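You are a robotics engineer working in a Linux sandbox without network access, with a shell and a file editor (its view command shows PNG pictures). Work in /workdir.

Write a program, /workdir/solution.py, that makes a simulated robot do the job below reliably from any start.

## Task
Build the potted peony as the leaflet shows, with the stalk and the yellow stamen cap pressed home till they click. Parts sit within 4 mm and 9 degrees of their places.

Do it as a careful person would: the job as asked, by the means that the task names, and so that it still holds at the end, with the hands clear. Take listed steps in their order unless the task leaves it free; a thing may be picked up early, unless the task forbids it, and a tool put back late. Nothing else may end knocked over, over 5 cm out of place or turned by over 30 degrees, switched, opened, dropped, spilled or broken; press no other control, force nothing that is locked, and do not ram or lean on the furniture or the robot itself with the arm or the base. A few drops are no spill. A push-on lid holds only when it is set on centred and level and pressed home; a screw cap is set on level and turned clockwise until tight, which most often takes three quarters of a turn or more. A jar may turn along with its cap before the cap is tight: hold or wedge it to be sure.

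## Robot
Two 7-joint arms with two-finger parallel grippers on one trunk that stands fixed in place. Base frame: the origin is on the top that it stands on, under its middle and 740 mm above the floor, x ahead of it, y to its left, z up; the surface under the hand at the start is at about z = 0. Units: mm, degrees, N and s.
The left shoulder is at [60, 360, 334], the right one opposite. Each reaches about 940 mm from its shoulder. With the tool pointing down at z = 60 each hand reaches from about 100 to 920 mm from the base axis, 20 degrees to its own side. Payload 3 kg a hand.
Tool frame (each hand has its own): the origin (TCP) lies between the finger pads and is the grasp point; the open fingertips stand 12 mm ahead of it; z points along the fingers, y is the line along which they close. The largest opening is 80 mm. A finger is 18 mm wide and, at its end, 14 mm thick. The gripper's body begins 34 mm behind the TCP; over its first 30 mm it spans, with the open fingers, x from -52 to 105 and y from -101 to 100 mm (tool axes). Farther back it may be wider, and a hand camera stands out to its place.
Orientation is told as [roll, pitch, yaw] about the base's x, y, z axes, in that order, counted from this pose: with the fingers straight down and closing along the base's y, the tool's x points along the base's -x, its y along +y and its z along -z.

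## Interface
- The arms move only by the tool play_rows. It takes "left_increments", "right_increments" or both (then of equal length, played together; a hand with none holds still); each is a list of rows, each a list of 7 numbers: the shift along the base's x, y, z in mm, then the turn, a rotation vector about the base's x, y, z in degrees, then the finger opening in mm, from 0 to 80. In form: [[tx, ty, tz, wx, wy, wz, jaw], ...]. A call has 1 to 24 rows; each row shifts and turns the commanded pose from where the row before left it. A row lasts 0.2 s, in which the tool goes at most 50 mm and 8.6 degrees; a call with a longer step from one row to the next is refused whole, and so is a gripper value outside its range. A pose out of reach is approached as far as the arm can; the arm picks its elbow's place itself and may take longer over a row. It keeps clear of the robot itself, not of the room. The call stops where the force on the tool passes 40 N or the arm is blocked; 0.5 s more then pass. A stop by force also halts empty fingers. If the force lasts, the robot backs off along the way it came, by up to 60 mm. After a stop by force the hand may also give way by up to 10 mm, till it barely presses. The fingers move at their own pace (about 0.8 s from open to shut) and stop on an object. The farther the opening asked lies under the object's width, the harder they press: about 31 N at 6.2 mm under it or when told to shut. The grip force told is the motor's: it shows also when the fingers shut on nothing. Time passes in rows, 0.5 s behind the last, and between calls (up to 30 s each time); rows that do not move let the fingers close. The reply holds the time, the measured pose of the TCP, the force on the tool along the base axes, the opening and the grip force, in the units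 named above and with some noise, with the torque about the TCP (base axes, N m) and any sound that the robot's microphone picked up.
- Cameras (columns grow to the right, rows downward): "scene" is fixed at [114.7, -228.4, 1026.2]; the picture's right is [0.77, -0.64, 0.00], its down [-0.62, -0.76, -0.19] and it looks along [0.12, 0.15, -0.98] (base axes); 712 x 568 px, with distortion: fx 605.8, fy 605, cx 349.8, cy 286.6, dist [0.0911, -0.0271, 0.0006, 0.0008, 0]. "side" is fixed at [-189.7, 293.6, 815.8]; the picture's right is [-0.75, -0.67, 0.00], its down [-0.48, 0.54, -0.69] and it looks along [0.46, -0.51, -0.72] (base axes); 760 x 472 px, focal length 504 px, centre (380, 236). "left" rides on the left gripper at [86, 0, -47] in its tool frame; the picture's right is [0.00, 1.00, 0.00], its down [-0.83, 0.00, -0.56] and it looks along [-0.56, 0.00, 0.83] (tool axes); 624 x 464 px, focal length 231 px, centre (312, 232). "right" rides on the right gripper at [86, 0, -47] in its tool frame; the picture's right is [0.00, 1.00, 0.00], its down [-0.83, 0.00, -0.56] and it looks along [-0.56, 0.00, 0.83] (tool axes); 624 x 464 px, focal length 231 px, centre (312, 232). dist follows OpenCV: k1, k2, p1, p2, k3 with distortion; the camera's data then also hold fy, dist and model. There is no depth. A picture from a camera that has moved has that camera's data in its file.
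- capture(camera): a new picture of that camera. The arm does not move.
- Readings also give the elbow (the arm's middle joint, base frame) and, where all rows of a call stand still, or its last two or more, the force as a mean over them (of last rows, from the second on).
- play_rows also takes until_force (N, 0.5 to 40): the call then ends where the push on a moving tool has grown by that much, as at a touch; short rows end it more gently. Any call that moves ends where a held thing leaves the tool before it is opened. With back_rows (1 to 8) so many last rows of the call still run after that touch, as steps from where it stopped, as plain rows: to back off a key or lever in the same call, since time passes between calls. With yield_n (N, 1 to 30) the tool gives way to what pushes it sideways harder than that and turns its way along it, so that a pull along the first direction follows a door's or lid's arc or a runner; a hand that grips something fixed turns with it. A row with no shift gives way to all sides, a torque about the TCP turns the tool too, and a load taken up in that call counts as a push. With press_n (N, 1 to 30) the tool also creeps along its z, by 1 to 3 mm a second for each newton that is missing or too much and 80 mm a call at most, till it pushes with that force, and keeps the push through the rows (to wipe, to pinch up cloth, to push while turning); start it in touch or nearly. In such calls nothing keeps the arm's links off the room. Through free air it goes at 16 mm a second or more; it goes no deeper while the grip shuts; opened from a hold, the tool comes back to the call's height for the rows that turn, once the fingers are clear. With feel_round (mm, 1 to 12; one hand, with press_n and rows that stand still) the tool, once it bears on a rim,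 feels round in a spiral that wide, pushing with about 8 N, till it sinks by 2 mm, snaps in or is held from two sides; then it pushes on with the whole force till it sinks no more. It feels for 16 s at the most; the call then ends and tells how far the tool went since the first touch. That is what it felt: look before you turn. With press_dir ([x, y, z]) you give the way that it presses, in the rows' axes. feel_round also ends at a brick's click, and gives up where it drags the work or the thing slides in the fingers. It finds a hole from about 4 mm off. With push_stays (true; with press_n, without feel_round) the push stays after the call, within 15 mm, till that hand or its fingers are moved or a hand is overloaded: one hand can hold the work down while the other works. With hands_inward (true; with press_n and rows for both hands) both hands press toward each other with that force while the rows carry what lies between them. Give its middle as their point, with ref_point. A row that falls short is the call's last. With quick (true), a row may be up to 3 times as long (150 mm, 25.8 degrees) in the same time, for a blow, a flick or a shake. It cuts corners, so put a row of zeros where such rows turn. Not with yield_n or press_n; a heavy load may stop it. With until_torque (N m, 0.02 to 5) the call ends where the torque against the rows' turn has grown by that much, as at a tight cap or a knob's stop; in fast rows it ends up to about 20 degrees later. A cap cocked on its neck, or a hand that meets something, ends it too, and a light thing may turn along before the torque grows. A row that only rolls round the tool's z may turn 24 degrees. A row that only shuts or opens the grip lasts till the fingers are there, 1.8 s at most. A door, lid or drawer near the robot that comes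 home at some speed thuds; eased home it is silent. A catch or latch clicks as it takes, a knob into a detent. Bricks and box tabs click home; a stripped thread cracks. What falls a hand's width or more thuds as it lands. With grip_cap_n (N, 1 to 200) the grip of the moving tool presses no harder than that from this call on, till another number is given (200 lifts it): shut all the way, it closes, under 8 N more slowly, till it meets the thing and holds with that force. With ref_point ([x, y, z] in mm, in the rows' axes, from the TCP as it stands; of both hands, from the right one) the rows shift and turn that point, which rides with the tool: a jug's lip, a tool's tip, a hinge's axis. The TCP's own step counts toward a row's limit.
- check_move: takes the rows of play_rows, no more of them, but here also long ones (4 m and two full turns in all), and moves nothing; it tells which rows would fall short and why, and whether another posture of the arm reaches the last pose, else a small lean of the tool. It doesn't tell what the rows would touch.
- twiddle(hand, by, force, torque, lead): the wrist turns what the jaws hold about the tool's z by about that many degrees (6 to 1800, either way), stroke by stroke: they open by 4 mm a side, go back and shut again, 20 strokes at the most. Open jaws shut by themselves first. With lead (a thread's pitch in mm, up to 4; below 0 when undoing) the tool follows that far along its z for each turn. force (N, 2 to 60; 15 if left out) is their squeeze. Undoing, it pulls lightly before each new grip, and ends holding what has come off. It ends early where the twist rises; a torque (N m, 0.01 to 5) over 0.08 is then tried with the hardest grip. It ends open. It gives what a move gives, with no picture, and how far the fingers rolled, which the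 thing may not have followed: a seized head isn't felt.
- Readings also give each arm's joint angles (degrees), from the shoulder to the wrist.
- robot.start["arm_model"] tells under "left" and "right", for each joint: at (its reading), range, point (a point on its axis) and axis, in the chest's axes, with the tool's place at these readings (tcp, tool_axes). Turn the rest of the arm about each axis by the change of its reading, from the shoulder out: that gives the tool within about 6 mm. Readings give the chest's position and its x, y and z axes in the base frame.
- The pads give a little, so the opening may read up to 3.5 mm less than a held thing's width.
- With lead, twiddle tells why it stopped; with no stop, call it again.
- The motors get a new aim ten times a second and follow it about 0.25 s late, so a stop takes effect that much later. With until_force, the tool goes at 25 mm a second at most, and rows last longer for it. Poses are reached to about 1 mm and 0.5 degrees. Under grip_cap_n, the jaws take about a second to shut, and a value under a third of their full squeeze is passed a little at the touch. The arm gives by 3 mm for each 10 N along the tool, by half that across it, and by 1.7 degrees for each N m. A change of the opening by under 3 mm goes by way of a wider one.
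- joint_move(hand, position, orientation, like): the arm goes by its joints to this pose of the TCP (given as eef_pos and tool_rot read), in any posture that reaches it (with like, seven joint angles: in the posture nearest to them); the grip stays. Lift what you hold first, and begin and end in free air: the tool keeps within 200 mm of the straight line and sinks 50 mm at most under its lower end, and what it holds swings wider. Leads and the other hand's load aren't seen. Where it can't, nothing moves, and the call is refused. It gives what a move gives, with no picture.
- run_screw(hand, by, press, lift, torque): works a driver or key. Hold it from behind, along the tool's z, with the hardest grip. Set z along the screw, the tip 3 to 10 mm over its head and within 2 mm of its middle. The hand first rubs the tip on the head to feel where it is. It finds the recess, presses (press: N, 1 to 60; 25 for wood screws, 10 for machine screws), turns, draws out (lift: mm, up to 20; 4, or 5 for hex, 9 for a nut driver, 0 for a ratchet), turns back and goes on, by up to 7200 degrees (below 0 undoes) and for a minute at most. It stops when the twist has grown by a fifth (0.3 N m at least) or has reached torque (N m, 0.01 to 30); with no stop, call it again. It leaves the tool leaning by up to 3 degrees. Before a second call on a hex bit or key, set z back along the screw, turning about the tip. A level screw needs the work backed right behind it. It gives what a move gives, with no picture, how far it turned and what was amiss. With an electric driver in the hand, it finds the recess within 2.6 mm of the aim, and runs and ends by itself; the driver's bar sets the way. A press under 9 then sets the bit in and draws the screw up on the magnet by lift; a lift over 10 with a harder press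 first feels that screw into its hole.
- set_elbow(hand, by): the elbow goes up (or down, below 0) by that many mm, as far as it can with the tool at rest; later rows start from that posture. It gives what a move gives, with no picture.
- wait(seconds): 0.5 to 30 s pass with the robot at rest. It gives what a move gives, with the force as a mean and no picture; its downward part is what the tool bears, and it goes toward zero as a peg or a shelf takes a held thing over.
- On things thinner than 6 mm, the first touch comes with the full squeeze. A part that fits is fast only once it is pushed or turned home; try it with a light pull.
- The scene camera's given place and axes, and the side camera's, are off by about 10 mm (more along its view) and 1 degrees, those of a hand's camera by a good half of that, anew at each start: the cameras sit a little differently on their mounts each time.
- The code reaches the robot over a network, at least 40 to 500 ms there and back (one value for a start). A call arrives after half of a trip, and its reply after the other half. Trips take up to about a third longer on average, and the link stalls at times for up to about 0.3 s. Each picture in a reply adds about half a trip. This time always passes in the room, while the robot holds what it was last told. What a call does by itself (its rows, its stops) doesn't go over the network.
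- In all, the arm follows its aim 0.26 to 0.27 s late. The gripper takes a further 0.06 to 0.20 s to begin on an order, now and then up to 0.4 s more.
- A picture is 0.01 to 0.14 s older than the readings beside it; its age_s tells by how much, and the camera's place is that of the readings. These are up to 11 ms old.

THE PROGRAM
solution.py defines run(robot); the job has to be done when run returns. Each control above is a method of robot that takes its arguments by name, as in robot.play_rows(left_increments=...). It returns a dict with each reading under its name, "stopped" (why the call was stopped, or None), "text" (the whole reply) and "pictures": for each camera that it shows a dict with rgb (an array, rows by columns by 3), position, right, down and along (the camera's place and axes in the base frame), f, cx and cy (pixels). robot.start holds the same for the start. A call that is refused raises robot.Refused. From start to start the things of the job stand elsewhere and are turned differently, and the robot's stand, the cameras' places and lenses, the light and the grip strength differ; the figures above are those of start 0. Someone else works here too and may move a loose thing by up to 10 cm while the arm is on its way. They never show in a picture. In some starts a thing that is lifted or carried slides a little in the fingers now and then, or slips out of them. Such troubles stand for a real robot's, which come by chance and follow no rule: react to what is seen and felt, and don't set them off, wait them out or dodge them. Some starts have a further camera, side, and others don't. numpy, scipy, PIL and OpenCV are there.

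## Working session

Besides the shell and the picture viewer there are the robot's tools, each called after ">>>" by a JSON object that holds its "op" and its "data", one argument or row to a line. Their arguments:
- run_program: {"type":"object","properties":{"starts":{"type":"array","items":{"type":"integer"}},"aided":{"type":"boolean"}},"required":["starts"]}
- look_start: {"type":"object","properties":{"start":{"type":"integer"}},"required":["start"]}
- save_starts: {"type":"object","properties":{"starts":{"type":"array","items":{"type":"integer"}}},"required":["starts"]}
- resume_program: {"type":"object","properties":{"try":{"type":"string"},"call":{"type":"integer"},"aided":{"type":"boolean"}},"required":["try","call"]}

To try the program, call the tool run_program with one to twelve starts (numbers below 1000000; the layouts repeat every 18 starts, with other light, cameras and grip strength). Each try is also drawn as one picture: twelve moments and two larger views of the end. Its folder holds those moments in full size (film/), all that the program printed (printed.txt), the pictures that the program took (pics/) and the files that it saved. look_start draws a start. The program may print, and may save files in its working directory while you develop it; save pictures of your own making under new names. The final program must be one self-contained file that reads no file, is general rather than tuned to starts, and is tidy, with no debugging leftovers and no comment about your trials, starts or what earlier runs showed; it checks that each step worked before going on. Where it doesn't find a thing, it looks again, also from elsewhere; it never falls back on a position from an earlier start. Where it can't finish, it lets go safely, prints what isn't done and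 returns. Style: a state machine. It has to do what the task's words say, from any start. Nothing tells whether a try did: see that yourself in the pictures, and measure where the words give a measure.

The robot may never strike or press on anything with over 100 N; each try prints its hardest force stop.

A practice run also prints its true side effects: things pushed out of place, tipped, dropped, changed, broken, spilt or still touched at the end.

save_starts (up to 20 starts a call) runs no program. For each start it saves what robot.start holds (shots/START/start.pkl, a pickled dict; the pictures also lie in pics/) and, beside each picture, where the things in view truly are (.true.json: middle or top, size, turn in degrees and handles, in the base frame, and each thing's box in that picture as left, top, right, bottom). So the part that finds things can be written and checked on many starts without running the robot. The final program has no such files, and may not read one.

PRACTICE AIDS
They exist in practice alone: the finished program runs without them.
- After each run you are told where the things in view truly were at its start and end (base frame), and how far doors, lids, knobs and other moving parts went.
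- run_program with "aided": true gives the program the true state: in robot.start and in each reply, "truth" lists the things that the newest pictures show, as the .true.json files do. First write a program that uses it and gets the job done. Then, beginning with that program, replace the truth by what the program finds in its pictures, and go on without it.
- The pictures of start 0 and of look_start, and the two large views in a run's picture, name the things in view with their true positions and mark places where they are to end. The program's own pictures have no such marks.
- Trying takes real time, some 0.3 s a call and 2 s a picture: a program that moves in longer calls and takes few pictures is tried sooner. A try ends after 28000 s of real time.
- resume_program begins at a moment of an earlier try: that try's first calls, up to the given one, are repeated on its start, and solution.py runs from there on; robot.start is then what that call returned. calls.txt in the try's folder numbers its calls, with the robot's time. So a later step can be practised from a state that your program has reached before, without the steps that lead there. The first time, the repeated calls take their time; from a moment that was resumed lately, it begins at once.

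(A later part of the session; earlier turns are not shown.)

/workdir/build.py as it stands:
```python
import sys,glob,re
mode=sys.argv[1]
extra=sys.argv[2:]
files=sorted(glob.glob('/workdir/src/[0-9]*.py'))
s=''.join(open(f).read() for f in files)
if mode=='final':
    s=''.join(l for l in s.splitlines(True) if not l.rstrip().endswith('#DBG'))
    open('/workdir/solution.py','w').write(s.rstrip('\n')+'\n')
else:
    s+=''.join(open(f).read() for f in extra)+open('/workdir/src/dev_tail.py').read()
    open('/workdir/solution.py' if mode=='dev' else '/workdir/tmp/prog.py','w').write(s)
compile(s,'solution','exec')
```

>>> {"op": "run_program", "data": {
  "starts": [5,8,2,3],
  "aided": true
}}

```text
start 5: the program ran to its end; ended at 437 s after 217 calls; force stops 0; side effects: none; picture: runs/022_start5/film.png
truly, at the start (base frame, mm): weighted pot middle [446.0, -9.0, 41.0], turned -90.0 degrees; large leaf spray middle [431.0, 180.0, 18.0], turned -90.0 degrees; stem sleeve middle [298.0, -20.0, 21.0], turned -178.0 degrees; small leaf spray middle [211.0, 237.0, 18.0], turned 140.0 degrees; stem sleeve middle [344.0, 54.0, 21.0], turned -139.0 degrees; calyx middle [288.0, 38.0, 15.0], turned 103.0 degrees; large petal ring middle [435.0, -140.0, 24.0], turned -90.0 degrees; medium petal ring middle [287.0, -193.0, 24.0], turned -26.0 degrees; small petal ring middle [225.0, -63.0, 22.0], turned 124.0 degrees; flower stalk middle [482.0, -251.0, 113.0], turned -90.0 degrees; stamen cap middle [139.0, -42.0, 10.0], turned -72.0 degrees; leaflet middle [628.0, 10.0, 133.0], turned -90.0 degrees; folded teal t-shirt middle [450.0, 415.0, 31.0], turned -89.0 degrees; folded teal t-shirt middle [460.0, 420.0, 10.0], turned -91.0 degrees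; teal t-shirt middle [493.0, -472.0, 26.0]; shirt basket middle [495.0, -480.0, 30.0], turned -90.0 degrees
truly, at the end (base frame, mm): weighted pot middle [446.0, -9.0, 41.0], turned -90.0 degrees; large leaf spray middle [431.0, 180.0, 18.0], turned -90.0 degrees; stem sleeve middle [298.0, -20.0, 21.0], turned -178.0 degrees; small leaf spray middle [202.0, 227.0, 10.0], turned 167.0 degrees; stem sleeve middle [344.0, 54.0, 21.0], turned -139.0 degrees; calyx middle [288.0, 38.0, 15.0], turned 103.0 degrees; large petal ring middle [293.0, 156.0, 24.0], turned -167.0 degrees; medium petal ring middle [318.0, -201.0, 24.0], turned -171.0 degrees; small petal ring middle [225.0, -63.0, 22.0], turned 124.0 degrees; flower stalk middle [482.0, -251.0, 113.0], turned -90.0 degrees; stamen cap middle [139.0, -42.0, 10.0], turned -72.0 degrees; peony board middle [365.0, 0.0, 18.0], turned -90.0 degrees; leaflet middle [628.0, 10.0, 133.0], turned -90.0 degrees; teal t-shirt middle [493.0, -472.0, 26.0]; shirt basket middle [495.0, -480.0, 30.0], turned -90.0 degrees; folded teal t-shirt middle [450.0, 415.0, 31.0], turned -89.0 degrees
 [57. 57.] [-30. -38. -36. -30.] [282.3 151.6  35.6] z[-0.098 -0.267 -0.959]
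[201.6 c103]   spot pale 52.50 0.45 None
large petal ring it is not where it was seen
[201.6 c103] recover ['large petal ring'] left s4 cpu 45
[201.6 c103] find ['large petal ring'] left s5 cpu 45
[201.6 c103] survey ['large petal ring'] left s6 cpu 45
[244.2 c129]   spot green 71.50 0.92 [432. 198.]
[244.2 c129]   spot pale 52.50 0.70 [276. 210.]
[244.2 c129]   spot green 52 0.45 None
[244.2 c129]   spot pink 42.75 0.88 [ 288. -194.]
[244.2 c129]   spot green 4 0.28 None
[244.2 c129]   spot pink 27.75 0.88 [224. -64.]
[244.2 c129]   spot green 26.60 0.91 [288.  36.]
[244.2 c129]   spot yellow 8 0.94 [142. -42.]
[244.2 c129]   spot green 7 0.93 [344.  54.]
[244.2 c129]   spot green 7 0.90 [298. -20.]
[244.2 c129] find ['large petal ring'] left s7 cpu 58
[279.9 c141]   fit [34, 35] [1.05 0.93] [69. 69.] [105. 105. 105. 106.] [275.2 208.7   7.6] z[0.009 0.002 1.   ]
[279.9 c141]   fit [34, 35] [1.1 1. ] [57. 57.] [66. 46. 23. 32.] [275.4 208.7  23.6] z[ 0.028  0.096 -0.995]
[279.9 c141] pick ['large petal ring'] left s8 cpu 62
[293.6 c146]   still at [0.49] [189] [0. 0. 0.]
[303.5 c152]   shut 15.50 11 [ 1.34 -1.6  -0.  ] 31.00
[306.5 c154] deliver ['large petal ring'] left s9 cpu 63
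[306.5 c154] move_aside ['large petal ring'] left s10 cpu 63
[316.9 c159] find ['medium petal ring'] left s11 cpu 65
[336.5 c169]   fit [37, 38] [1.06 1.07] [69. 69.] [141. 140. 140. 142.] [ 287.5 -193.1    7.8] z[0.023 0.003 1.   ]
[336.5 c169]   fit [37, 38] [0.33 1.14] [57. 57.] [30. 29. 28. 21.] [ 288.  -194.5   26.1] z[ 0.104 -0.016 -0.994]
[336.5 c169] pick ['medium petal ring'] right s12 cpu 70
[354.3 c176]   still at [0.56] [189] [0. 0. 0.]
[363.9 c182]   shut 11.90 11 [ 0.41 -0.97  0.6 ] 26.00
[377.7 c186] drop from [ 320. -200.  108.] z[ 0.     0.94  -0.342]
[382.2 c189] now overturned
[382.2 c189] find ['medium petal ring'] right s13 cpu 75
[397.3 c198]   fit [40, 41] [1.08 1.05] [69. 69.] [151. 151. 150. 152.] [ 323.4 -184.9    7.9] z[ 0.003 -0.001  1.   ]
[397.3 c198]   fit [40, 41] [1.04 1.06] [57. 57.] [35. 68. 65. 67.] [ 323.4 -184.8   23.8] z[ 0.059 -0.073 -0.996]
[397.3 c198] pick ['medium petal ring'] right s14 cpu 80
[414.9 c205]   still at [0.65] [189] [-1. -1.  0.]
[423.7 c210]   shut 12.50 11 [ 0.45 -1.24  0.9 ] 26.00
[426.7 c212] deliver ['medium petal ring'] right s15 cpu 81
[426.7 c212] move_aside ['medium petal ring'] right s16 cpu 81
[437.1 c217] cpu 80.66 pictures 42 MB 304

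start 8: the program ran to its end; ended at 682 s after 316 calls; force stops 0; side effects: none; picture: runs/022_start8/film.png
truly, at the start (base frame, mm): weighted pot middle [377.0, -30.0, 41.0], turned -70.0 degrees; large leaf spray middle [431.0, 130.0, 18.0], turned -90.0 degrees; stem sleeve middle [178.0, 190.0, 13.0], turned 72.0 degrees; small leaf spray middle [139.0, 96.0, 10.0], turned 97.0 degrees; stem sleeve middle [471.0, 228.0, 21.0], turned -107.0 degrees; calyx middle [291.0, 80.0, 15.0], turned -94.0 degrees; large petal ring middle [435.0, -190.0, 24.0], turned -90.0 degrees; medium petal ring middle [300.0, -226.0, 24.0], turned -54.0 degrees; small petal ring middle [184.0, -23.0, 14.0], turned -86.0 degrees; flower stalk middle [482.0, -301.0, 113.0], turned -90.0 degrees; stamen cap middle [287.0, -339.0, 10.0], turned -135.0 degrees; folded teal t-shirt middle [450.0, 365.0, 31.0], turned -89.0 degrees; leaflet middle [632.0, -38.0, 133.0], turned -90.0 degrees; folded teal t-shirt middle [460.0, 369.0, 10.0], turned -91.0 degrees; teal t-shirt middle [493.0, -522.0, 26.0]
truly, at the end (base frame, mm): weighted pot middle [377.0, -30.0, 41.0], turned -70.0 degrees; large leaf spray middle [431.0, 130.0, 18.0], turned -90.0 degrees; stem sleeve middle [178.0, 190.0, 13.0], turned 72.0 degrees; small leaf spray middle [139.0, 96.0, 10.0], turned 97.0 degrees; stem sleeve middle [286.0, 135.0, 15.0], turned 57.0 degrees; calyx middle [680.0, 186.0, 7.0], turned -131.0 degrees; large petal ring middle [435.0, -190.0, 24.0], turned -90.0 degrees; medium petal ring middle [300.0, -226.0, 24.0], turned -54.0 degrees; small petal ring middle [184.0, -23.0, 14.0], turned -86.0 degrees; flower stalk middle [482.0, -301.0, 113.0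], turned -90.0 degrees; stamen cap middle [275.0, 122.0, 16.0], turned 149.0 degrees; folded teal t-shirt middle [450.0, 365.0, 31.0], turned -89.0 degrees; folded teal t-shirt middle [460.0, 369.0, 10.0], turned -91.0 degrees; teal t-shirt middle [493.0, -522.0, 26.0]; shirt basket middle [495.0, -530.0, 30.0], turned -90.0 degrees
 [ 0. -1.  0.]
[460.3 c223]   shut 19.60 20 [-0.88  0.33 -0.9 ] 12.00
[463.1 c225] deliver ['stamen cap'] right s16 cpu 111
[463.1 c225] move_aside ['stamen cap'] right s17 cpu 111
[478.4 c232] find ['lower sleeve'] right s18 cpu 114
[494.7 c242]   fit [46, 47] [0.78 0.86] [104. 104.] [108. 106.  86.  66.] [471.3 227.7   8.2] z[-0.011  0.018  1.   ]
[494.7 c242] pick ['lower sleeve'] left s19 cpu 119
[508.9 c247]   still at [0.94] [105] [0. 0. 0.]
[518.1 c253]   shut 12.50 13.50 [-0.46  0.69  1.3 ] 0.00
[534.3 c259] drop from [270. 200. 168.] z[ 0.     0.94  -0.342]
[535.5 c260] heard thud
[538.3 c262] now overturned
[538.3 c262] find ['lower sleeve'] left s20 cpu 124
[555.1 c272]   fit [49, 50] [0.26 0.07] [ 78. 106.] [-39. -36. -38. -28.] [270.  215.6  20.7] z[-0.998  0.015 -0.058]
[555.1 c272]   spot green 7 0.62 [294. 132.]
lower sleeve it is not where it was seen
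[555.1 c272] recover ['lower sleeve'] left s21 cpu 130
[555.1 c272] find ['lower sleeve'] left s22 cpu 130
[570.8 c279]   fit [51, 52] [0.76 0.79] [ 66. 107.] [62. 82. 52. 82.] [296.4 128.3  14.5] z[-0.842  0.539 -0.002]
[570.8 c279] pick ['lower sleeve'] left s23 cpu 135
lower sleeve neither hand can get at it
[577.9 c280] recover ['lower sleeve'] right s24 cpu 139
[577.9 c280] find ['lower sleeve'] right s25 cpu 139
[592.6 c287]   fit [53, 54] [0.71 0.67] [ 66. 106.] [66. 66. 34.  1.] [296.2 128.1  14.8] z[-0.842  0.54  -0.022]
[592.6 c287] pick ['lower sleeve'] left s26 cpu 144
lower sleeve neither hand can get at it
[600.8 c288] recover ['lower sleeve'] right s27 cpu 148
[600.8 c288] find ['lower sleeve'] right s28 cpu 148
[619.5 c296]   fit [55, 56] [0.65 0.65] [106. 105.] [73. 73. 31. 36.] [296.4 128.1  13.5] z[-0.845  0.533  0.051]
[619.5 c296] pick ['lower sleeve'] right s29 cpu 153
lower sleeve neither hand can get at it
[630.7 c298] recover ['lower sleeve'] right s30 cpu 157
[630.7 c298] find ['lower sleeve'] right s31 cpu 157
[646.4 c305]   fit [57, 58] [0.74 0.67] [ 66. 106.] [69. 69. 50.  1.] [296.5 128.2  13.9] z[-0.85   0.528 -0.008]
[646.4 c305] pick ['lower sleeve'] right s32 cpu 162
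lower sleeve neither hand can get at it
[657.7 c307] recover ['lower sleeve'] right s33 cpu 167
[657.7 c307] find ['lower sleeve'] right s34 cpu 167
[672.8 c314]   fit [59, 60] [0.75 0.67] [ 66. 105.] [69. 69. 24. 35.] [275.1 141.8  13.6] z[ 0.848 -0.529  0.031]
[672.8 c314] pick ['lower sleeve'] right s35 cpu 171
lower sleeve neither hand can get at it
[682.1 c316] cpu 173.76 pictures 60 MB 304

start 2: the program ran to its end; ended at 340 s after 196 calls; force stops 0; side effects: peony leaves large is still touched; picture: runs/022_start2/film.png
truly, at the start (base frame, mm): weighted pot middle [345.0, 0.0, 41.0], turned -90.0 degrees; large leaf spray middle [431.0, 180.0, 18.0], turned -90.0 degrees; stem sleeve middle [333.0, -109.0, 21.0], turned 6.0 degrees; small leaf spray middle [287.0, 134.0, 18.0], turned 159.0 degrees; stem sleeve middle [135.0, 129.0, 13.0], turned 2.0 degrees; calyx middle [459.0, 57.0, 15.0], turned 58.0 degrees; large petal ring middle [435.0, -140.0, 24.0], turned -90.0 degrees; medium petal ring middle [204.0, -270.0, 18.0], turned -49.0 degrees; small petal ring middle [152.0, -104.0, 14.0], turned 88.0 degrees; flower stalk middle [482.0, -251.0, 113.0], turned -90.0 degrees; stamen cap middle [195.0, 137.0, 10.0], turned -98.0 degrees; teal t-shirt middle [493.0, -472.0, 26.0]; shirt basket middle [495.0, -480.0, 30.0], turned -90.0 degrees; leaflet middle [625.0, 0.0, 133.0], turned -90.0 degrees; folded teal t-shirt middle [450.0, 415.0, 31.0], turned -89.0 degrees; folded teal t-shirt middle [460.0, 420.0, 10.0], turned -91.0 degrees
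truly, at the end (base frame, mm): weighted pot middle [345.0, 0.0, 41.0], turned -90.0 degrees; large leaf spray middle [429.0, 178.0, 69.0], turned -89.0 degrees; stem sleeve middle [333.0, -109.0, 21.0], turned 6.0 degrees; small leaf spray middle [287.0, 134.0, 18.0], turned 159.0 degrees; stem sleeve middle [135.0, 129.0, 13.0], turned 2.0 degrees; calyx middle [459.0, 57.0, 15.0], turned 58.0 degrees; large petal ring middle [435.0, -140.0, 24.0], turned -90.0 degrees; medium petal ring middle [204.0, -270.0, 18.0], turned -49.0 degrees; small petal ring middle [296.0, 224.0, 22.0], turned 127.0 degrees; flower stalk middle [482.0, -251.0, 113.0], turned -90.0 degrees; stamen cap middle [195.0, 137.0, 10.0], turned -98.0 degrees; folded teal t-shirt middle [450.0, 415.0, 31.0], turned -89.0 degrees; folded teal t-shirt middle [460.0, 420.0, 10.0], turned -91.0 degrees; peony board middle [365.0, 0.0, 18.0], turned -90.0 degrees; leaflet middle [625.0, 0.0, 133.0], turned -90.0 degrees; teal t-shirt middle [493.0, -472.0, 26.0]
0.59] [189] [0. 0. 0.]
[150.2 c87]   shut 54.60 53.50 [ 0.64 -0.27 -0.9 ] 0.00
[159.6 c92] refused right [ 26.  10.  47. 133. 122. -16. -63.] [ 12.  -1.  31. 151.  21.  19.  25.]
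[159.6 c93] refused right [ 26.  10.  47. 133. 122. -16. -63.] [ 19.   4.  39. 142.  72.   2. -19.]
[173.9 c101] drop from [ 320. -225.  168.] z[-0.814  0.47  -0.342]
[175.2 c102] heard thud
[177.4 c104] now overturned
[177.4 c104] find ['small petal ring'] right s3 cpu 43
[190.1 c113]   fit [24, 25] [0.4  0.05] [69. 69.] [ -75.  -59.  -83. -110.] [ 323.8 -224.1   14.7] z[-0.146  0.719  0.68 ]
[190.1 c113]   fit [24, 25] [0.22 0.05] [57. 57.] [-49. -42. -47. -42.] [ 323.3 -225.4   30.4] z[ 0.43  -0.036 -0.902]
[190.1 c113]   spot pink 27.75 0.61 [ 284. -200.]
small petal ring it is not where it was seen
[190.1 c113] recover ['small petal ring'] right s4 cpu 48
[190.1 c113] find ['small petal ring'] right s5 cpu 48
[203.0 c120]   fit [26, 27] [0.23 0.86] [69. 69.] [-30. -24. -26. -16.] [ 278.4 -176.    18.1] z[ 0.155 -0.658  0.737]
[203.0 c120]   fit [26, 27] [0.71 1.06] [57. 57.] [119. 121. 118. 118.] [ 282.  -188.8   35. ] z[-0.042  0.014 -0.999]
[203.0 c120] pick ['small petal ring'] right s6 cpu 52
[221.6 c128]   still at [0.81] [117] [0. 0. 0.]
[231.5 c134]   shut 13.70 14.80 [-0.42 -0.23 -0.07] 2.55
[234.0 c136] deliver ['small petal ring'] right s7 cpu 53
[234.0 c136] hand_over ['small petal ring'] right s8 cpu 53
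[234.0 c137] refused right [ -6.  17.  49. 146. 155. -26. -25.] [  9.  -1.  25. 142. 136.  12. -48.]
[258.1 c151]   fit [29, 30] [1.04 1.09] [69. 69.] [190. 191. 191. 191.] [448.7  -0.3 398.6] z[0.007 0.999 0.037]
[265.7 c156]   still at [0.72] [189] [0. 0. 0.]
[274.0 c162]   shut 54.10 53.50 [ 0.29 -0.22 -0.13] 87.86
[279.2 c166] deliver ['small petal ring'] left s9 cpu 57
[279.2 c166] move_aside ['small petal ring'] left s10 cpu 57
[287.6 c170] refused left [  15.   -1.   10.  148.  126.   28. -141.] [  -3.   14.   40.  149.  155.  -22. -121.]
[297.4 c176] find ['large leaf spray'] left s11 cpu 58
[305.1 c182]   fit [32, 33] [0.79 0.81] [72. 72.] [205. 204. 205. 204.] [429.9 195.2   7.7] z[-0.007 -0.011  1.   ]
[305.1 c182]   fit [32, 33] [0.94 1.  ] [56. 56.] [64. 66. 60. 76.] [429.6 195.1  23.8] z[ 0.023  0.051 -0.998]
[305.1 c182] pick ['large leaf spray'] left s12 cpu 72
[329.3 c188]   still at [0.78] [169] [0. 0. 0.]
[337.2 c194]   shut 33.50 34 [ 0.79  1.09 -1.2 ] 0.00
probe large leaf spray no free way for the arm
[339.9 c196] cpu 71.46 pictures 34 MB 304

start 3: the program ran to its end; ended at 504 s after 270 calls; force stops 0; side effects: none; picture: runs/022_start3/film.png
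truly, at the start (base frame, mm): weighted pot middle [311.0, 105.0, 41.0], turned -172.0 degrees; large leaf spray middle [453.0, 312.0, 18.0], turned -173.0 degrees; stem sleeve middle [482.0, 166.0, 21.0], turned -20.0 degrees; small leaf spray middle [145.0, 196.0, 10.0], turned -132.0 degrees; stem sleeve middle [272.0, 194.0, 21.0], turned -108.0 degrees; calyx middle [323.0, 303.0, 15.0], turned -20.0 degrees; large petal ring middle [435.0, -40.0, 24.0], turned -90.0 degrees; medium petal ring middle [373.0, -171.0, 24.0], turned 55.0 degrees; small petal ring middle [251.0, -130.0, 22.0], turned -30.0 degrees; flower stalk middle [482.0, -151.0, 113.0], turned -90.0 degrees; stamen cap middle [555.0, -171.0, 10.0], turned 139.0 degrees; leaflet middle [625.0, 100.0, 133.0], turned -90.0 degrees; teal t-shirt middle [493.0, -372.0, 26.0]; shirt basket middle [495.0, -380.0, 30.0], turned -90.0 degrees; peony board middle [365.0, 100.0, 18.0], turned -90.0 degrees
truly, at the end (base frame, mm): weighted pot middle [311.0, 105.0, 41.0], turned -172.0 degrees; large leaf spray middle [453.0, 312.0, 18.0], turned -173.0 degrees; stem sleeve middle [482.0, 166.0, 21.0], turned -20.0 degrees; small leaf spray middle [145.0, 196.0, 10.0], turned -132.0 degrees; stem sleeve middle [272.0, 194.0, 21.0], turned -108.0 degrees; calyx middle [323.0, 303.0, 15.0], turned -20.0 degrees; large petal ring middle [435.0, -40.0, 24.0], turned -90.0 degrees; medium petal ring middle [301.0, -252.0, 16.0], turned -24.0 degrees; small petal ring middle [297.0, -101.0, 22.0], turned 116.0 degrees; flower stalk middle [482.0, -151.0, 113.0], turned -90.0 degrees; stamen cap middle [555.0, -171.0, 10.0], turned 139.0 degrees; peony board middle [365.0, 100.0, 18.0], turned -90.0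 degrees; teal t-shirt middle [493.0, -372.0, 26.0]; shirt basket middle [495.0, -380.0, 30.0], turned -90.0 degrees; leaflet middle [625.0, 100.0, 133.0], turned -90.0 degrees; folded teal t-shirt middle [450.0, 515.0, 31.0], turned -89.0 degrees
  spot green 7 0.94 [482. 166.]
[295.6 c169]   spot green 7 0.87 [272. 194.]
[295.6 c169] find ['medium petal ring'] right s10 cpu 72
[324.3 c178]   fit [37, 38] [1.01 1.  ] [69. 69.] [138. 138. 138. 138.] [ 299.2 -226.7    0.2] z[ 0.012 -0.015  1.   ]
[324.3 c178]   fit [37, 38] [0.76 0.08] [57. 57.] [ -3. -11.  -9.  -0.] [ 294.8 -231.1   30.6] z[-0.02  -0.252 -0.968]
[324.3 c178] pick ['medium petal ring'] right s11 cpu 77
[348.4 c188]   still at [0.63] [189] [ 0. -1.  0.]
[355.1 c192]   shut 12.60 11 [-0.28 -0.34  0.4 ] 26.00
[357.8 c194] deliver ['medium petal ring'] right s12 cpu 78
[357.8 c194] move_aside ['medium petal ring'] right s13 cpu 78
[367.2 c199] find ['small petal ring'] right s14 cpu 80
[381.1 c208]   fit [40, 41] [1.   1.02] [69. 69.] [186. 187. 186. 186.] [ 252.  -129.6    8.3] z[-0.    -0.008  1.   ]
[381.1 c208]   fit [40, 41] [1.01 1.05] [57. 57.] [74. 75. 75. 74.] [ 252.1 -129.7   24.3] z[ 0.005 -0.067 -0.998]
[381.1 c208] pick ['small petal ring'] right s15 cpu 85
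[403.1 c217]   still at [0.77] [189] [0. 0. 0.]
[409.7 c221]   shut 53.60 53.50 [ 0.37 -0.16  0.3 ] 0.00
[428.8 c229] drop from [ 270. -125.  168.] z[-0.47   0.814 -0.342]
[429.9 c230] heard thud
[432.4 c232] now overturned
[432.4 c232] find ['small petal ring'] right s16 cpu 90
[445.1 c240]   fit [43, 44] [0.34 0.35] [69. 69.] [-35. -34. -51. -27.] [ 253.5 -128.4   10.5] z[ 0.615 -0.503  0.607]
[445.1 c240]   fit [43, 44] [0.76 0.13] [57. 57.] [ -1. -12.   1.  -0.] [ 277.9 -140.3   37.7] z[-0.144 -0.046 -0.988]
[445.1 c240]   spot pink 27.75 0.83 [ 286. -148.]
small petal ring it is not where it was seen
[445.1 c240] recover ['small petal ring'] right s17 cpu 96
[445.1 c240] find ['small petal ring'] right s18 cpu 96
[458.2 c246]   fit [45, 46] [1.04 1.08] [69. 69.] [201. 201. 202. 200.] [ 285.2 -147.3    8.3] z[-0.002  0.007  1.   ]
[458.2 c246]   fit [45, 46] [0.99 1.11] [57. 57.] [73. 74. 71. 73.] [ 285.1 -147.1   24.4] z[ 0.098 -0.024 -0.995]
[458.2 c246] pick ['small petal ring'] right s19 cpu 100
[473.7 c252]   still at [0.68] [189] [0. 0. 0.]
[482.8 c258]   shut 53.60 53.50 [0.54 0.39 0.2 ] 0.00
[485.4 c260] deliver ['small petal ring'] right s20 cpu 101
[485.4 c260] move_aside ['small petal ring'] right s21 cpu 101
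[485.4 c261] refused right [ 15.  20.  36. 142. 151. -24. -30.] [ -27.   13.   82.  166.    6.    2. -109.]
[485.4 c262] refused right [ 15.  20.  36. 142. 151. -24. -30.] [ -6.  17.  59. 154.  78. -11. -69.]
[503.6 c270] cpu 101.48 pictures 47 MB 305
```

```bash
cd /workdir && sed -n '/find \[.calyx/,/find \[.lower sleeve/p' runs/022_start8/printed.txt | grep -v "  spot" | cut -c1-150 | head -50; echo; sed -n '/drop from/,/295.6 c169/p' runs/022_start3/printed.txt | grep -v "  spot green" | cut -c1-150 | head -24
```

```text
[119.8 c64] find ['calyx'] right s1 cpu 37
[137.2 c72]   fit [21, 22] [0.75 0.92] [80. 80.] [175. 175. 175. 175.] [291.   82.2   7.5] z[ 0.004 -0.001  1.   ]
[137.2 c72]   fit [21, 22] [0.88 0.92] [62. 62.] [34. 34. 15. 14.] [291.   82.3  21.9] z[-0.077  0.066 -0.995]
[137.2 c72] pick ['calyx'] left s2 cpu 46
[155.8 c77]   still at [0.06] [170] [-1.  1.  0.]
calyx it has moved
[155.8 c77] recover ['calyx'] left s3 cpu 47
[155.8 c77] find ['calyx'] left s4 cpu 47
[170.4 c84]   fit [24, 25] [0.36 0.04] [80. 80.] [-69. -76. -68. -75.] [282.3  59.6  16. ] z[0.382 0.396 0.835]
[170.4 c84]   fit [24, 25] [0.28 0.04] [62. 62.] [-65. -68. -70. -68.] [289.7  85.8  27.3] z[ 0.345  0.355 -0.869]
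calyx it is not where it was seen
[170.4 c84] recover ['calyx'] left s5 cpu 58
[170.4 c84] find ['calyx'] left s6 cpu 58
[170.4 c84] survey ['calyx'] left s7 cpu 58
[216.4 c111] find ['calyx'] left s8 cpu 70
[241.9 c119]   fit [34, 35] [0.98 0.93] [80. 80.] [198. 198. 198. 198.] [325.2 168.1   7.3] z[-0.005  0.006  1.   ]
[241.9 c119]   fit [34, 35] [1.05 0.97] [62. 62.] [75. 75. 76. 76.] [325.1 168.3  21.6] z[ 0.081  0.089 -0.993]
[241.9 c119] pick ['calyx'] left s9 cpu 79
[261.0 c125]   still at [0.76] [170] [0. 0. 0.]
[270.6 c131]   shut 45.60 45 [-0.85  0.65 -0.6 ] 0.00
[280.6 c134] heard thud
[280.6 c134] STOPPED joint_move stopped (left hand): the held thing left the tool; the commanded pose  [([429.5, 147.8, 149.7], 0.0)] None
[280.6 c134] joints off left [-25.54 -31.2   58.43 127.12 -10.78  33.78 113.  ] [ 11.54  27.9  -11.33  31.18  33.58 -21.08 -85.6 ]
probe calyx the left arm was stopped on its way: stopped (left hand): the held thing left the tool; the commanded pose is now the measured one
[282.2 c135] find ['stamen cap'] left s10 cpu 85
[310.1 c149]   fit [37, 38] [0.96 0.68] [77. 79.] [84. 84. 84. 84.] [ 286.8 -338.2   -0.7] z[ 0.001 -0.02   1.   ]
[310.1 c149]   bore 1.00
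[310.1 c149] pick ['stamen cap'] right s11 cpu 90
[330.9 c157]   still at [0.61] [95] [0. 0. 0.]
[340.4 c163]   shut 14.30 15 [-0.18  1.69 -0.6 ] 0.00
[350.4 c167] refused right [   9.  -12.  -36.  156. -148.  -15.   65.] [ 19. -26. -36. 162. -48.  30.  78.]
[350.4 c168] refused right [   9.  -12.  -36.  156. -148.  -15.   65.] [ 14. -19. -36. 159. -98.   8.  71.]
[364.7 c173] drop from [ 370. -300.  168.] z[-0.47  -0.814 -0.342]
[366.1 c174] heard thud
[369.1 c176] now overturned
[369.1 c176] find ['stamen cap'] right s12 cpu 97
[389.5 c188]   fit [40, 41] [0.24 0.23] [76. 80.] [-19. -25. -21. -23.] [ 354.6 -323.4    1.7] z[0.21  0.523 0.826]
stamen cap it is not where it was seen
[389.5 c188] recover ['stamen cap'] right s13 cpu 103
[389.5 c188] find ['stamen cap'] right s14 cpu 103
[396.2 c189] joints off right [-72.57  28.78  80.06 153.66 146.39 -10.25  67.  ] [  1.67  -0.88  -6.46  -2.26  16.41   0.15 -20.7 ]
[413.5 c199]   fit [42, 43] [0.74 0.7 ] [66. 80.] [57. 32. 65. 27.] [ 415.6 -288.    15.3] z[0.919 0.392 0.048]
[428.9 c205]   bore 0.38
[428.9 c205] pick ['stamen cap'] right s15 cpu 109
[451.0 c217]   still at [0.52] [77] [ 0. -1.  0.]
[460.3 c223]   shut 19.60 20 [-0.88  0.33 -0.9 ] 12.00
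[463.1 c225] deliver ['stamen cap'] right s16 cpu 111
[463.1 c225] move_aside ['stamen cap'] right s17 cpu 111
[478.4 c232] find ['lower sleeve'] right s18 cpu 114

[178.7 c100] drop from [ 295. -250.  100.] z[ 0.47   0.814 -0.342]
[182.8 c103] now overturned
[182.8 c103] find ['medium petal ring'] right s3 cpu 43
[195.9 c112]   fit [24, 25] [0.45 0.82] [69. 69.] [44. 42. 34. 58.] [ 310.8 -269.9    3.3] z[-0.066  0.217  0.974]
[195.9 c112]   fit [24, 25] [0.22 0.15] [57. 57.] [-20. -32. -37. -23.] [ 282.7 -262.7   37.3] z[ 0.365 -0.131 -0.922]
[195.9 c112] pick ['medium petal ring'] right s4 cpu 48
[203.2 c114] refused right [ -12.  -40.   28.  156.   69.   19. -118.] [-38. -76.  26. 150.  -8.  40. -73.]
[207.9 c116] joints off right [-37.72 -75.67  26.1  149.53  -8.21  40.44 -73.2 ] [ 24.02   8.97 -11.2   -2.33 -31.89   9.56  23.2 ]
[220.9 c122]   still at [0.39] [189] [2. 0. 0.]
[229.5 c128]   shut 0.00 11 [-0.16  0.87 -0.06] 13.80
medium petal ring the fingers did not shut on it
[230.8 c129] recover ['medium petal ring'] left s5 cpu 51
[233.7 c131] find ['medium petal ring'] left s6 cpu 51
[251.6 c141]   fit [27, 28] [0.24 0.43] [69. 69.] [-22. -42. -50. -30.] [ 292.4 -277.5   10.7] z[0.164 0.841 0.516]
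[251.6 c141]   fit [27, 28] [0.25 0.49] [57. 57.] [ 4.  3.  1. -9.] [ 306.1 -253.3   44.1] z[-0.15   0.482 -0.863]
[251.6 c141]   spot pink 42.75 0.80 [ 298. -228.]
medium petal ring it is not where it was seen
[251.6 c141] recover ['medium petal ring'] right s7 cpu 57
[251.6 c141] find ['medium petal ring'] right s8 cpu 57
[251.6 c141] survey ['medium petal ring'] right s9 cpu 57
[428.8 c229] drop from [ 270. -125.  168.] z[-0.47   0.814 -0.342]
[429.9 c230] heard thud
[432.4 c232] now overturned
[432.4 c232] find ['small petal ring'] right s16 cpu 90
```

```bash
cd /workdir && python3 build.py dev && rm -rf tmp/src_023 && cp -r src tmp/src_023
```

```text
(no output)
```

>>> {"op": "run_program", "data": {
  "starts": [40,42,46,47,48,49,50,52,53]
}}

```text
start 40: the program ran to its end; ended at 1362 s after 636 calls; force stops 0; side effects: none; picture: runs/023_start40/film.png
truly, at the start (base frame, mm): weighted pot middle [314.0, 43.0, 41.0], turned -54.0 degrees; large leaf spray middle [381.0, 230.0, 18.0], turned -90.0 degrees; stem sleeve middle [109.0, -12.0, 13.0], turned -145.0 degrees; small leaf spray middle [60.0, 201.0, 10.0], turned -119.0 degrees; stem sleeve middle [261.0, 196.0, 21.0], turned -99.0 degrees; calyx middle [188.0, 138.0, 15.0], turned -24.0 degrees; large petal ring middle [345.0, -155.0, 24.0], turned -174.0 degrees; medium petal ring middle [207.0, -163.0, 24.0], turned -35.0 degrees; small petal ring middle [176.0, 21.0, 22.0], turned 127.0 degrees; flower stalk middle [432.0, -201.0, 113.0], turned -90.0 degrees; stamen cap middle [346.0, -73.0, 18.0], turned -45.0 degrees; leaflet middle [575.0, 50.0, 133.0], turned -90.0 degrees; folded teal t-shirt middle [400.0, 465.0, 31.0], turned -89.0 degrees;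 folded teal t-shirt middle [410.0, 470.0, 10.0], turned -91.0 degrees
truly, at the end (base frame, mm): weighted pot middle [313.0, 40.0, 41.0], turned -48.0 degrees; large leaf spray middle [325.0, 30.0, 110.0], turned -44.0 degrees; stem sleeve middle [313.0, 40.0, 169.0], turned 136.0 degrees; small leaf spray middle [305.0, 48.0, 150.0], turned 133.0 degrees; stem sleeve middle [313.0, 40.0, 128.0], turned -54.0 degrees; calyx middle [312.0, 42.0, 189.0], turned 114.0 degrees; large petal ring middle [313.0, 40.0, 212.0], turned -22.0 degrees; medium petal ring middle [314.0, 40.0, 228.0], turned 148.0 degrees; small petal ring middle [314.0, 40.0, 241.0], turned 127.0 degrees; flower stalk middle [313.0, 40.0, 149.0], turned -10.0 degrees; stamen cap middle [313.0, 40.0, 255.0], turned -37.0 degrees; folded teal t-shirt middle [400.0, 465.0, 31.0], turned -89.0 degrees; teal t-shirt middle [443.0, -422.0, 26.0]; shirt basket middle [445.0, -430.0, 30.0], turned -90.0 degrees; folded teal t-shirt middle [410.0, 470.0, 10.0], turned -91.0 degrees
 [(-138, 141), (-79, 180)]
[1192.5 c552]   in hand [0.01 0.64 0.64] tilt 2.21 tcp r,h 0.31 24.65 lean 2.21 was 0.00
[1192.5 c552]   plant [ 0.32  0.08 -1.23] [313.86  40.11 252.82]
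[1192.5 c552] thread ['small petal ring'] left s98 cpu 284
[1204.7 c556]   threaded 18 18.67 [-0.1, 0.3, 0.2] 53.60
[1204.7 c556] release ['small petal ring'] left s99 cpu 284
[1209.3 c559] check ['small petal ring'] left s100 cpu 284
[1223.5 c568]   fit [84, 85] [0.74 0.75] [69. 69.] [79.] [313.1  39.7 227.6] z[ 0.046 -0.009  0.999]
[1223.5 c568]   seat [-0.79 -0.42  0.32] 2.69 -0.16
[1223.5 c568] next_part ['small petal ring'] left s101 cpu 285
[1223.5 c568] find ['stamen cap'] left s102 cpu 285
[1236.9 c575]   fit [86, 87] [0.93 0.96] [78. 77.] [102. 102. 101. 101.] [346.4 -72.9   8.4] z[-0.005  0.006  1.   ]
[1236.9 c575]   bore 1.01
[1236.9 c575] pick ['stamen cap'] right s103 cpu 290
[1252.5 c580]   still at [0.77] [97] [0. 1. 0.]
[1262.4 c586]   shut 14.10 15 [-0.7  -0.29 -0.7 ] 12.00
[1265.6 c588] deliver ['stamen cap'] right s104 cpu 291
[1265.6 c588] carry ['stamen cap'] right s105 cpu 291
[1272.6 c591] aim ['stamen cap'] right s106 cpu 292
[1282.8 c598]   fit [89, 90] [0.54 0.59] [42. 42.] [22.] [313.   39.5   8.3] z[ 0. -0.  1.]
[1282.8 c598]   fit [89, 90] [0.69 0.67] [51. 41.] [ 34.  34.  34. -23.] [314.   40.4 316.3] z[-0.007  0.042  0.999]
[1282.8 c598]   eyes [(101, 139), (41, 134)]
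[1282.8 c598]   in hand [-0.51  0.3  -1.29] tilt 0.03 tcp r,h 0.49 21.54 lean 12.02 was 12.00
[1282.8 c598]   plant [-0.88 -0.64  1.51] [312.98  39.47 254.32]
[1282.8 c598] thread ['stamen cap'] right s107 cpu 296
[1292.7 c601]   threaded 5 5.26 [0.8, 1.4, -0.1] 14.10
[1292.7 c601] release ['stamen cap'] right s108 cpu 296
[1297.3 c604] check ['stamen cap'] right s109 cpu 296
[1311.7 c613]   fit [91, 92] [0.78 0.73] [80. 79.] [65.] [313.5  40.1 246.7] z[0.001 0.004 1.   ]
[1311.7 c613]   seat [0.56 0.62 1.88] 0.26 -0.05
[1311.7 c613] press_home ['stamen cap'] right s110 cpu 297
[1334.9 c622] heard snap
[1334.9 c622]   pressed [ 0.52  0.73 10.28] [0.1, 0.2, 1.3]
[1337.0 c623]   pressed [ 0.72  0.53 10.18] [0.1, 0.7, 20.8]
[1338.9 c624] check ['stamen cap'] right s111 cpu 298
[1353.8 c633]   fit [93, 94] [0.74 0.68] [79. 79.] [61.] [313.7  39.8 245.7] z[-0.049 -0.028  0.998]
[1353.8 c633]   seat [0.71 0.38 0.93] 3.21 -0.19
[1353.8 c633] next_part ['stamen cap'] right s112 cpu 300
[1353.8 c633] finish [] right s113 cpu 300
The peony is built.
[1361.5 c636] cpu 297.43 pictures 94 MB 305

start 42: the program ran to its end; ended at 1498 s after 766 calls; force stops 0; side effects: none; picture: runs/023_start42/film.png
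truly, at the start (base frame, mm): weighted pot middle [448.0, 93.0, 41.0], turned -151.0 degrees; large leaf spray middle [430.0, 280.0, 18.0], turned -90.0 degrees; stem sleeve middle [443.0, 184.0, 21.0], turned 179.0 degrees; small leaf spray middle [290.0, 337.0, 18.0], turned 6.0 degrees; stem sleeve middle [168.0, 74.0, 13.0], turned -18.0 degrees; calyx middle [172.0, 242.0, 7.0], turned -93.0 degrees; large petal ring middle [435.0, -40.0, 24.0], turned -90.0 degrees; medium petal ring middle [170.0, -210.0, 16.0], turned -171.0 degrees; small petal ring middle [248.0, 84.0, 22.0], turned 179.0 degrees; flower stalk middle [482.0, -151.0, 113.0], turned -90.0 degrees; stamen cap middle [601.0, -142.0, 10.0], turned -62.0 degrees; folded teal t-shirt middle [450.0, 515.0, 31.0], turned -89.0 degrees; leaflet middle [625.0, 100.0, 133.0], turned -90.0 degrees; folded teal t-shirt middle [460.0, 520.0, 10.0], turned -91.0 degrees; teal t-shirt middle [493.0, -372.0, 26.0]; shirt basket middle [495.0, -380.0, 30.0], turned -90.0 degrees
truly, at the end (base frame, mm): weighted pot middle [448.0, 93.0, 41.0], turned -151.0 degrees; large leaf spray middle [453.0, 79.0, 110.0], turned -74.0 degrees; stem sleeve middle [448.0, 93.0, 169.0], turned 69.0 degrees; small leaf spray middle [460.0, 91.0, 150.0], turned -14.0 degrees; stem sleeve middle [449.0, 93.0, 128.0], turned -166.0 degrees; calyx middle [450.0, 95.0, 189.0], turned 52.0 degrees; large petal ring middle [449.0, 93.0, 212.0], turned -65.0 degrees; medium petal ring middle [449.0, 93.0, 228.0], turned 162.0 degrees; small petal ring middle [449.0, 93.0, 241.0], turned -167.0 degrees; flower stalk middle [448.0, 93.0, 149.0], turned -60.0 degrees; stamen cap middle [448.0, 93.0, 255.0], turned -13.0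 degrees; teal t-shirt middle [493.0, -372.0, 26.0]; shirt basket middle [495.0, -380.0, 30.0], turned -90.0 degrees; folded teal t-shirt middle [450.0, 515.0, 31.0], turned -89.0 degrees
. -46. 120.  34.] [  5.  -1. -11. 160. -95. 144.  62.]
[1299.0 c668]   spot yellow 8 0.92 [ 220. -212.]
[1299.0 c668] find ['stamen cap'] right s123 cpu 294
[1314.5 c676]   fit [112, 113] [0.58 0.84] [80. 80.] [80. 63. 36. 41.] [ 214.9 -225.1    6.5] z[0.269 0.962 0.057]
[1329.4 c681]   bore 1.02
[1329.4 c681] pick ['stamen cap'] right s124 cpu 300
[1346.5 c686]   still at [0.38] [97] [0. 0. 0.]
[1354.7 c692]   shut 14.40 16 [-0.03 -0.15  0.79] 47.00
[1357.3 c694] deliver ['stamen cap'] right s125 cpu 308
[1357.3 c694] carry ['stamen cap'] right s126 cpu 308
[1357.3 c694] move_aside ['stamen cap'] right s127 cpu 309
[1371.5 c700] find ['stamen cap'] right s128 cpu 310
[1392.6 c709]   fit [116, 117] [1.01 0.89] [78. 78.] [103. 102. 103. 104.] [ 345.1 -125.3    8. ] z[-0.021  0.018  1.   ]
[1392.6 c709]   bore 1.08
[1392.6 c709] pick ['stamen cap'] left s129 cpu 316
[1410.5 c715]   still at [0.79] [95] [0. 0. 0.]
[1418.8 c721]   shut 14.00 15 [-0.24 -0.62  0.3 ] 0.00
[1421.4 c723] deliver ['stamen cap'] right s130 cpu 318
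[1421.4 c723] carry ['stamen cap'] right s131 cpu 318
[1426.3 c726] aim ['stamen cap'] right s132 cpu 318
[1435.9 c733]   fit [119, 120] [0.65 0.58] [42. 42.] [26.] [447.7  93.4   9.5] z[0. 0. 1.]
[1435.9 c733]   fit [119, 120] [0.76 0.75] [49. 44.] [40. 40. 40. 40.] [447.6  92.5 317.2] z[-0.024  0.03   0.999]
[1435.9 c733]   eyes [(100, 136), (40, 133)]
[1435.9 c733]   in hand [-0.18  0.18 -0.69] tilt 0.08 tcp r,h 0.28 22.31 lean 0.08 was 0.00
[1435.9 c733]   plant [-0.21  0.56  1.47] [447.78  93.48 255.52]
[1435.9 c733] thread ['stamen cap'] right s133 cpu 322
[1446.9 c738]   threaded 7 6.43 [0.3, 0.0, 0.5] 14.00
[1446.9 c738] release ['stamen cap'] right s134 cpu 323
[1450.9 c741] check ['stamen cap'] right s135 cpu 323
[1461.5 c748]   fit [121, 122] [0.74 0.7 ] [80. 79.] [66.] [447.7  93.8 246.7] z[-0.01 -0.03  1.  ]
[1461.5 c748]   seat [-0.09  0.29  0.7 ] 1.81 -0.09
[1461.5 c748] press_home ['stamen cap'] right s136 cpu 324
[1479.2 c755] heard snap
[1479.2 c755]   pressed [-0.08 -0.08  9.28] [0.3, -0.3, 0.8]
[1480.9 c756]   pressed [ 1.22 -0.48  9.28] [-1.6, 2.0, 21.0]
[1482.8 c757] check ['stamen cap'] left s137 cpu 325
[1492.9 c764]   fit [123, 124] [0.75 0.63] [79. 79.] [54.] [447.7  93.1 246.3] z[-0.012  0.067  0.998]
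[1492.9 c764]   seat [-0.12 -0.41  0.29] 3.91 -0.06
[1492.9 c764] next_part ['stamen cap'] left s138 cpu 326
[1492.9 c764] finish [] left s139 cpu 326
The peony is built.
[1497.7 c766] cpu 323.40 pictures 124 MB 305

start 46: the program ran to its end; ended at 1177 s after 627 calls; force stops 0; side effects: none; picture: runs/023_start46/film.png
truly, at the start (base frame, mm): weighted pot middle [196.0, 7.0, 38.0], turned 5.0 degrees; large leaf spray middle [446.0, 142.0, 18.0], turned -179.0 degrees; stem sleeve middle [312.0, 293.0, 6.0], turned -179.0 degrees; small leaf spray middle [217.0, 178.0, 18.0], turned -138.0 degrees; stem sleeve middle [469.0, -18.0, 21.0], turned -13.0 degrees; calyx middle [154.0, -141.0, 7.0], turned 128.0 degrees; large petal ring middle [430.0, -158.0, 24.0], turned 85.0 degrees; medium petal ring middle [249.0, -318.0, 16.0], turned 64.0 degrees; small petal ring middle [319.0, -141.0, 22.0], turned 36.0 degrees; flower stalk middle [479.0, -249.0, 113.0], turned -90.0 degrees; stamen cap middle [312.0, 18.0, 18.0], turned 38.0 degrees; teal t-shirt middle [493.0, -472.0, 26.0]; leaflet middle [625.0, 0.0, 133.0], turned -90.0 degrees; shirt basket middle [495.0, -480.0, 30.0], turned -90.0 degrees; folded teal t-shirt middle [450.0, 415.0, 31.0], turned -89.0 degrees; folded teal t-shirt middle [460.0, 420.0, 10.0], turned -91.0 degrees
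truly, at the end (base frame, mm): weighted pot middle [178.0, 7.0, 33.0], turned 6.0 degrees; large leaf spray middle [185.0, 20.0, 102.0], turned 61.0 degrees; stem sleeve middle [178.0, 6.0, 120.0], turned 138.0 degrees; small leaf spray middle [190.0, 8.0, 142.0], turned 2.0 degrees; stem sleeve middle [178.0, 7.0, 161.0], turned -64.0 degrees; large petal ring middle [178.0, 7.0, 204.0], turned -35.0 degrees; medium petal ring middle [177.0, 7.0, 220.0], turned -59.0 degrees; small petal ring middle [178.0, 6.0, 233.0], turned 37.0 degrees; flower stalk middle [178.0, 7.0, 141.0], turned -30.0 degrees; stamen cap middle [178.0, 7.0, 247.0], turned 103.0 degrees; folded teal t-shirt middle [450.0, 415.0, 31.0], turned -89.0 degrees; folded teal t-shirt middle [460.0, 420.0, 10.0], turned -91.0 degrees; teal t-shirt middle [493.0, -472.0, 26.0]; shirt basket middle [495.0, -480.0, 30.0], turned -90.0 degrees
 c543]   eyes [(-2, 179), (98, 140)]
[1017.6 c543]   in hand [-0.67  0.1  -1.22] tilt 0.73 tcp r,h 0.95 22.67 lean 0.52 was 0.00
[1017.6 c543]   plant [0.74 0.41 1.41] [178.42   6.82 246.49]
[1017.6 c543] thread ['small petal ring'] right s104 cpu 246
[1027.9 c546]   threaded 18 18.86 [-0.1, 0.0, 0.5] 53.40
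[1027.9 c546] release ['small petal ring'] right s105 cpu 246
[1031.9 c549] check ['small petal ring'] right s106 cpu 246
[1048.0 c559]   fit [86, 87] [0.75 0.72] [69. 69.] [97.] [178.2   5.9 219.3] z[0.016 0.018 1.   ]
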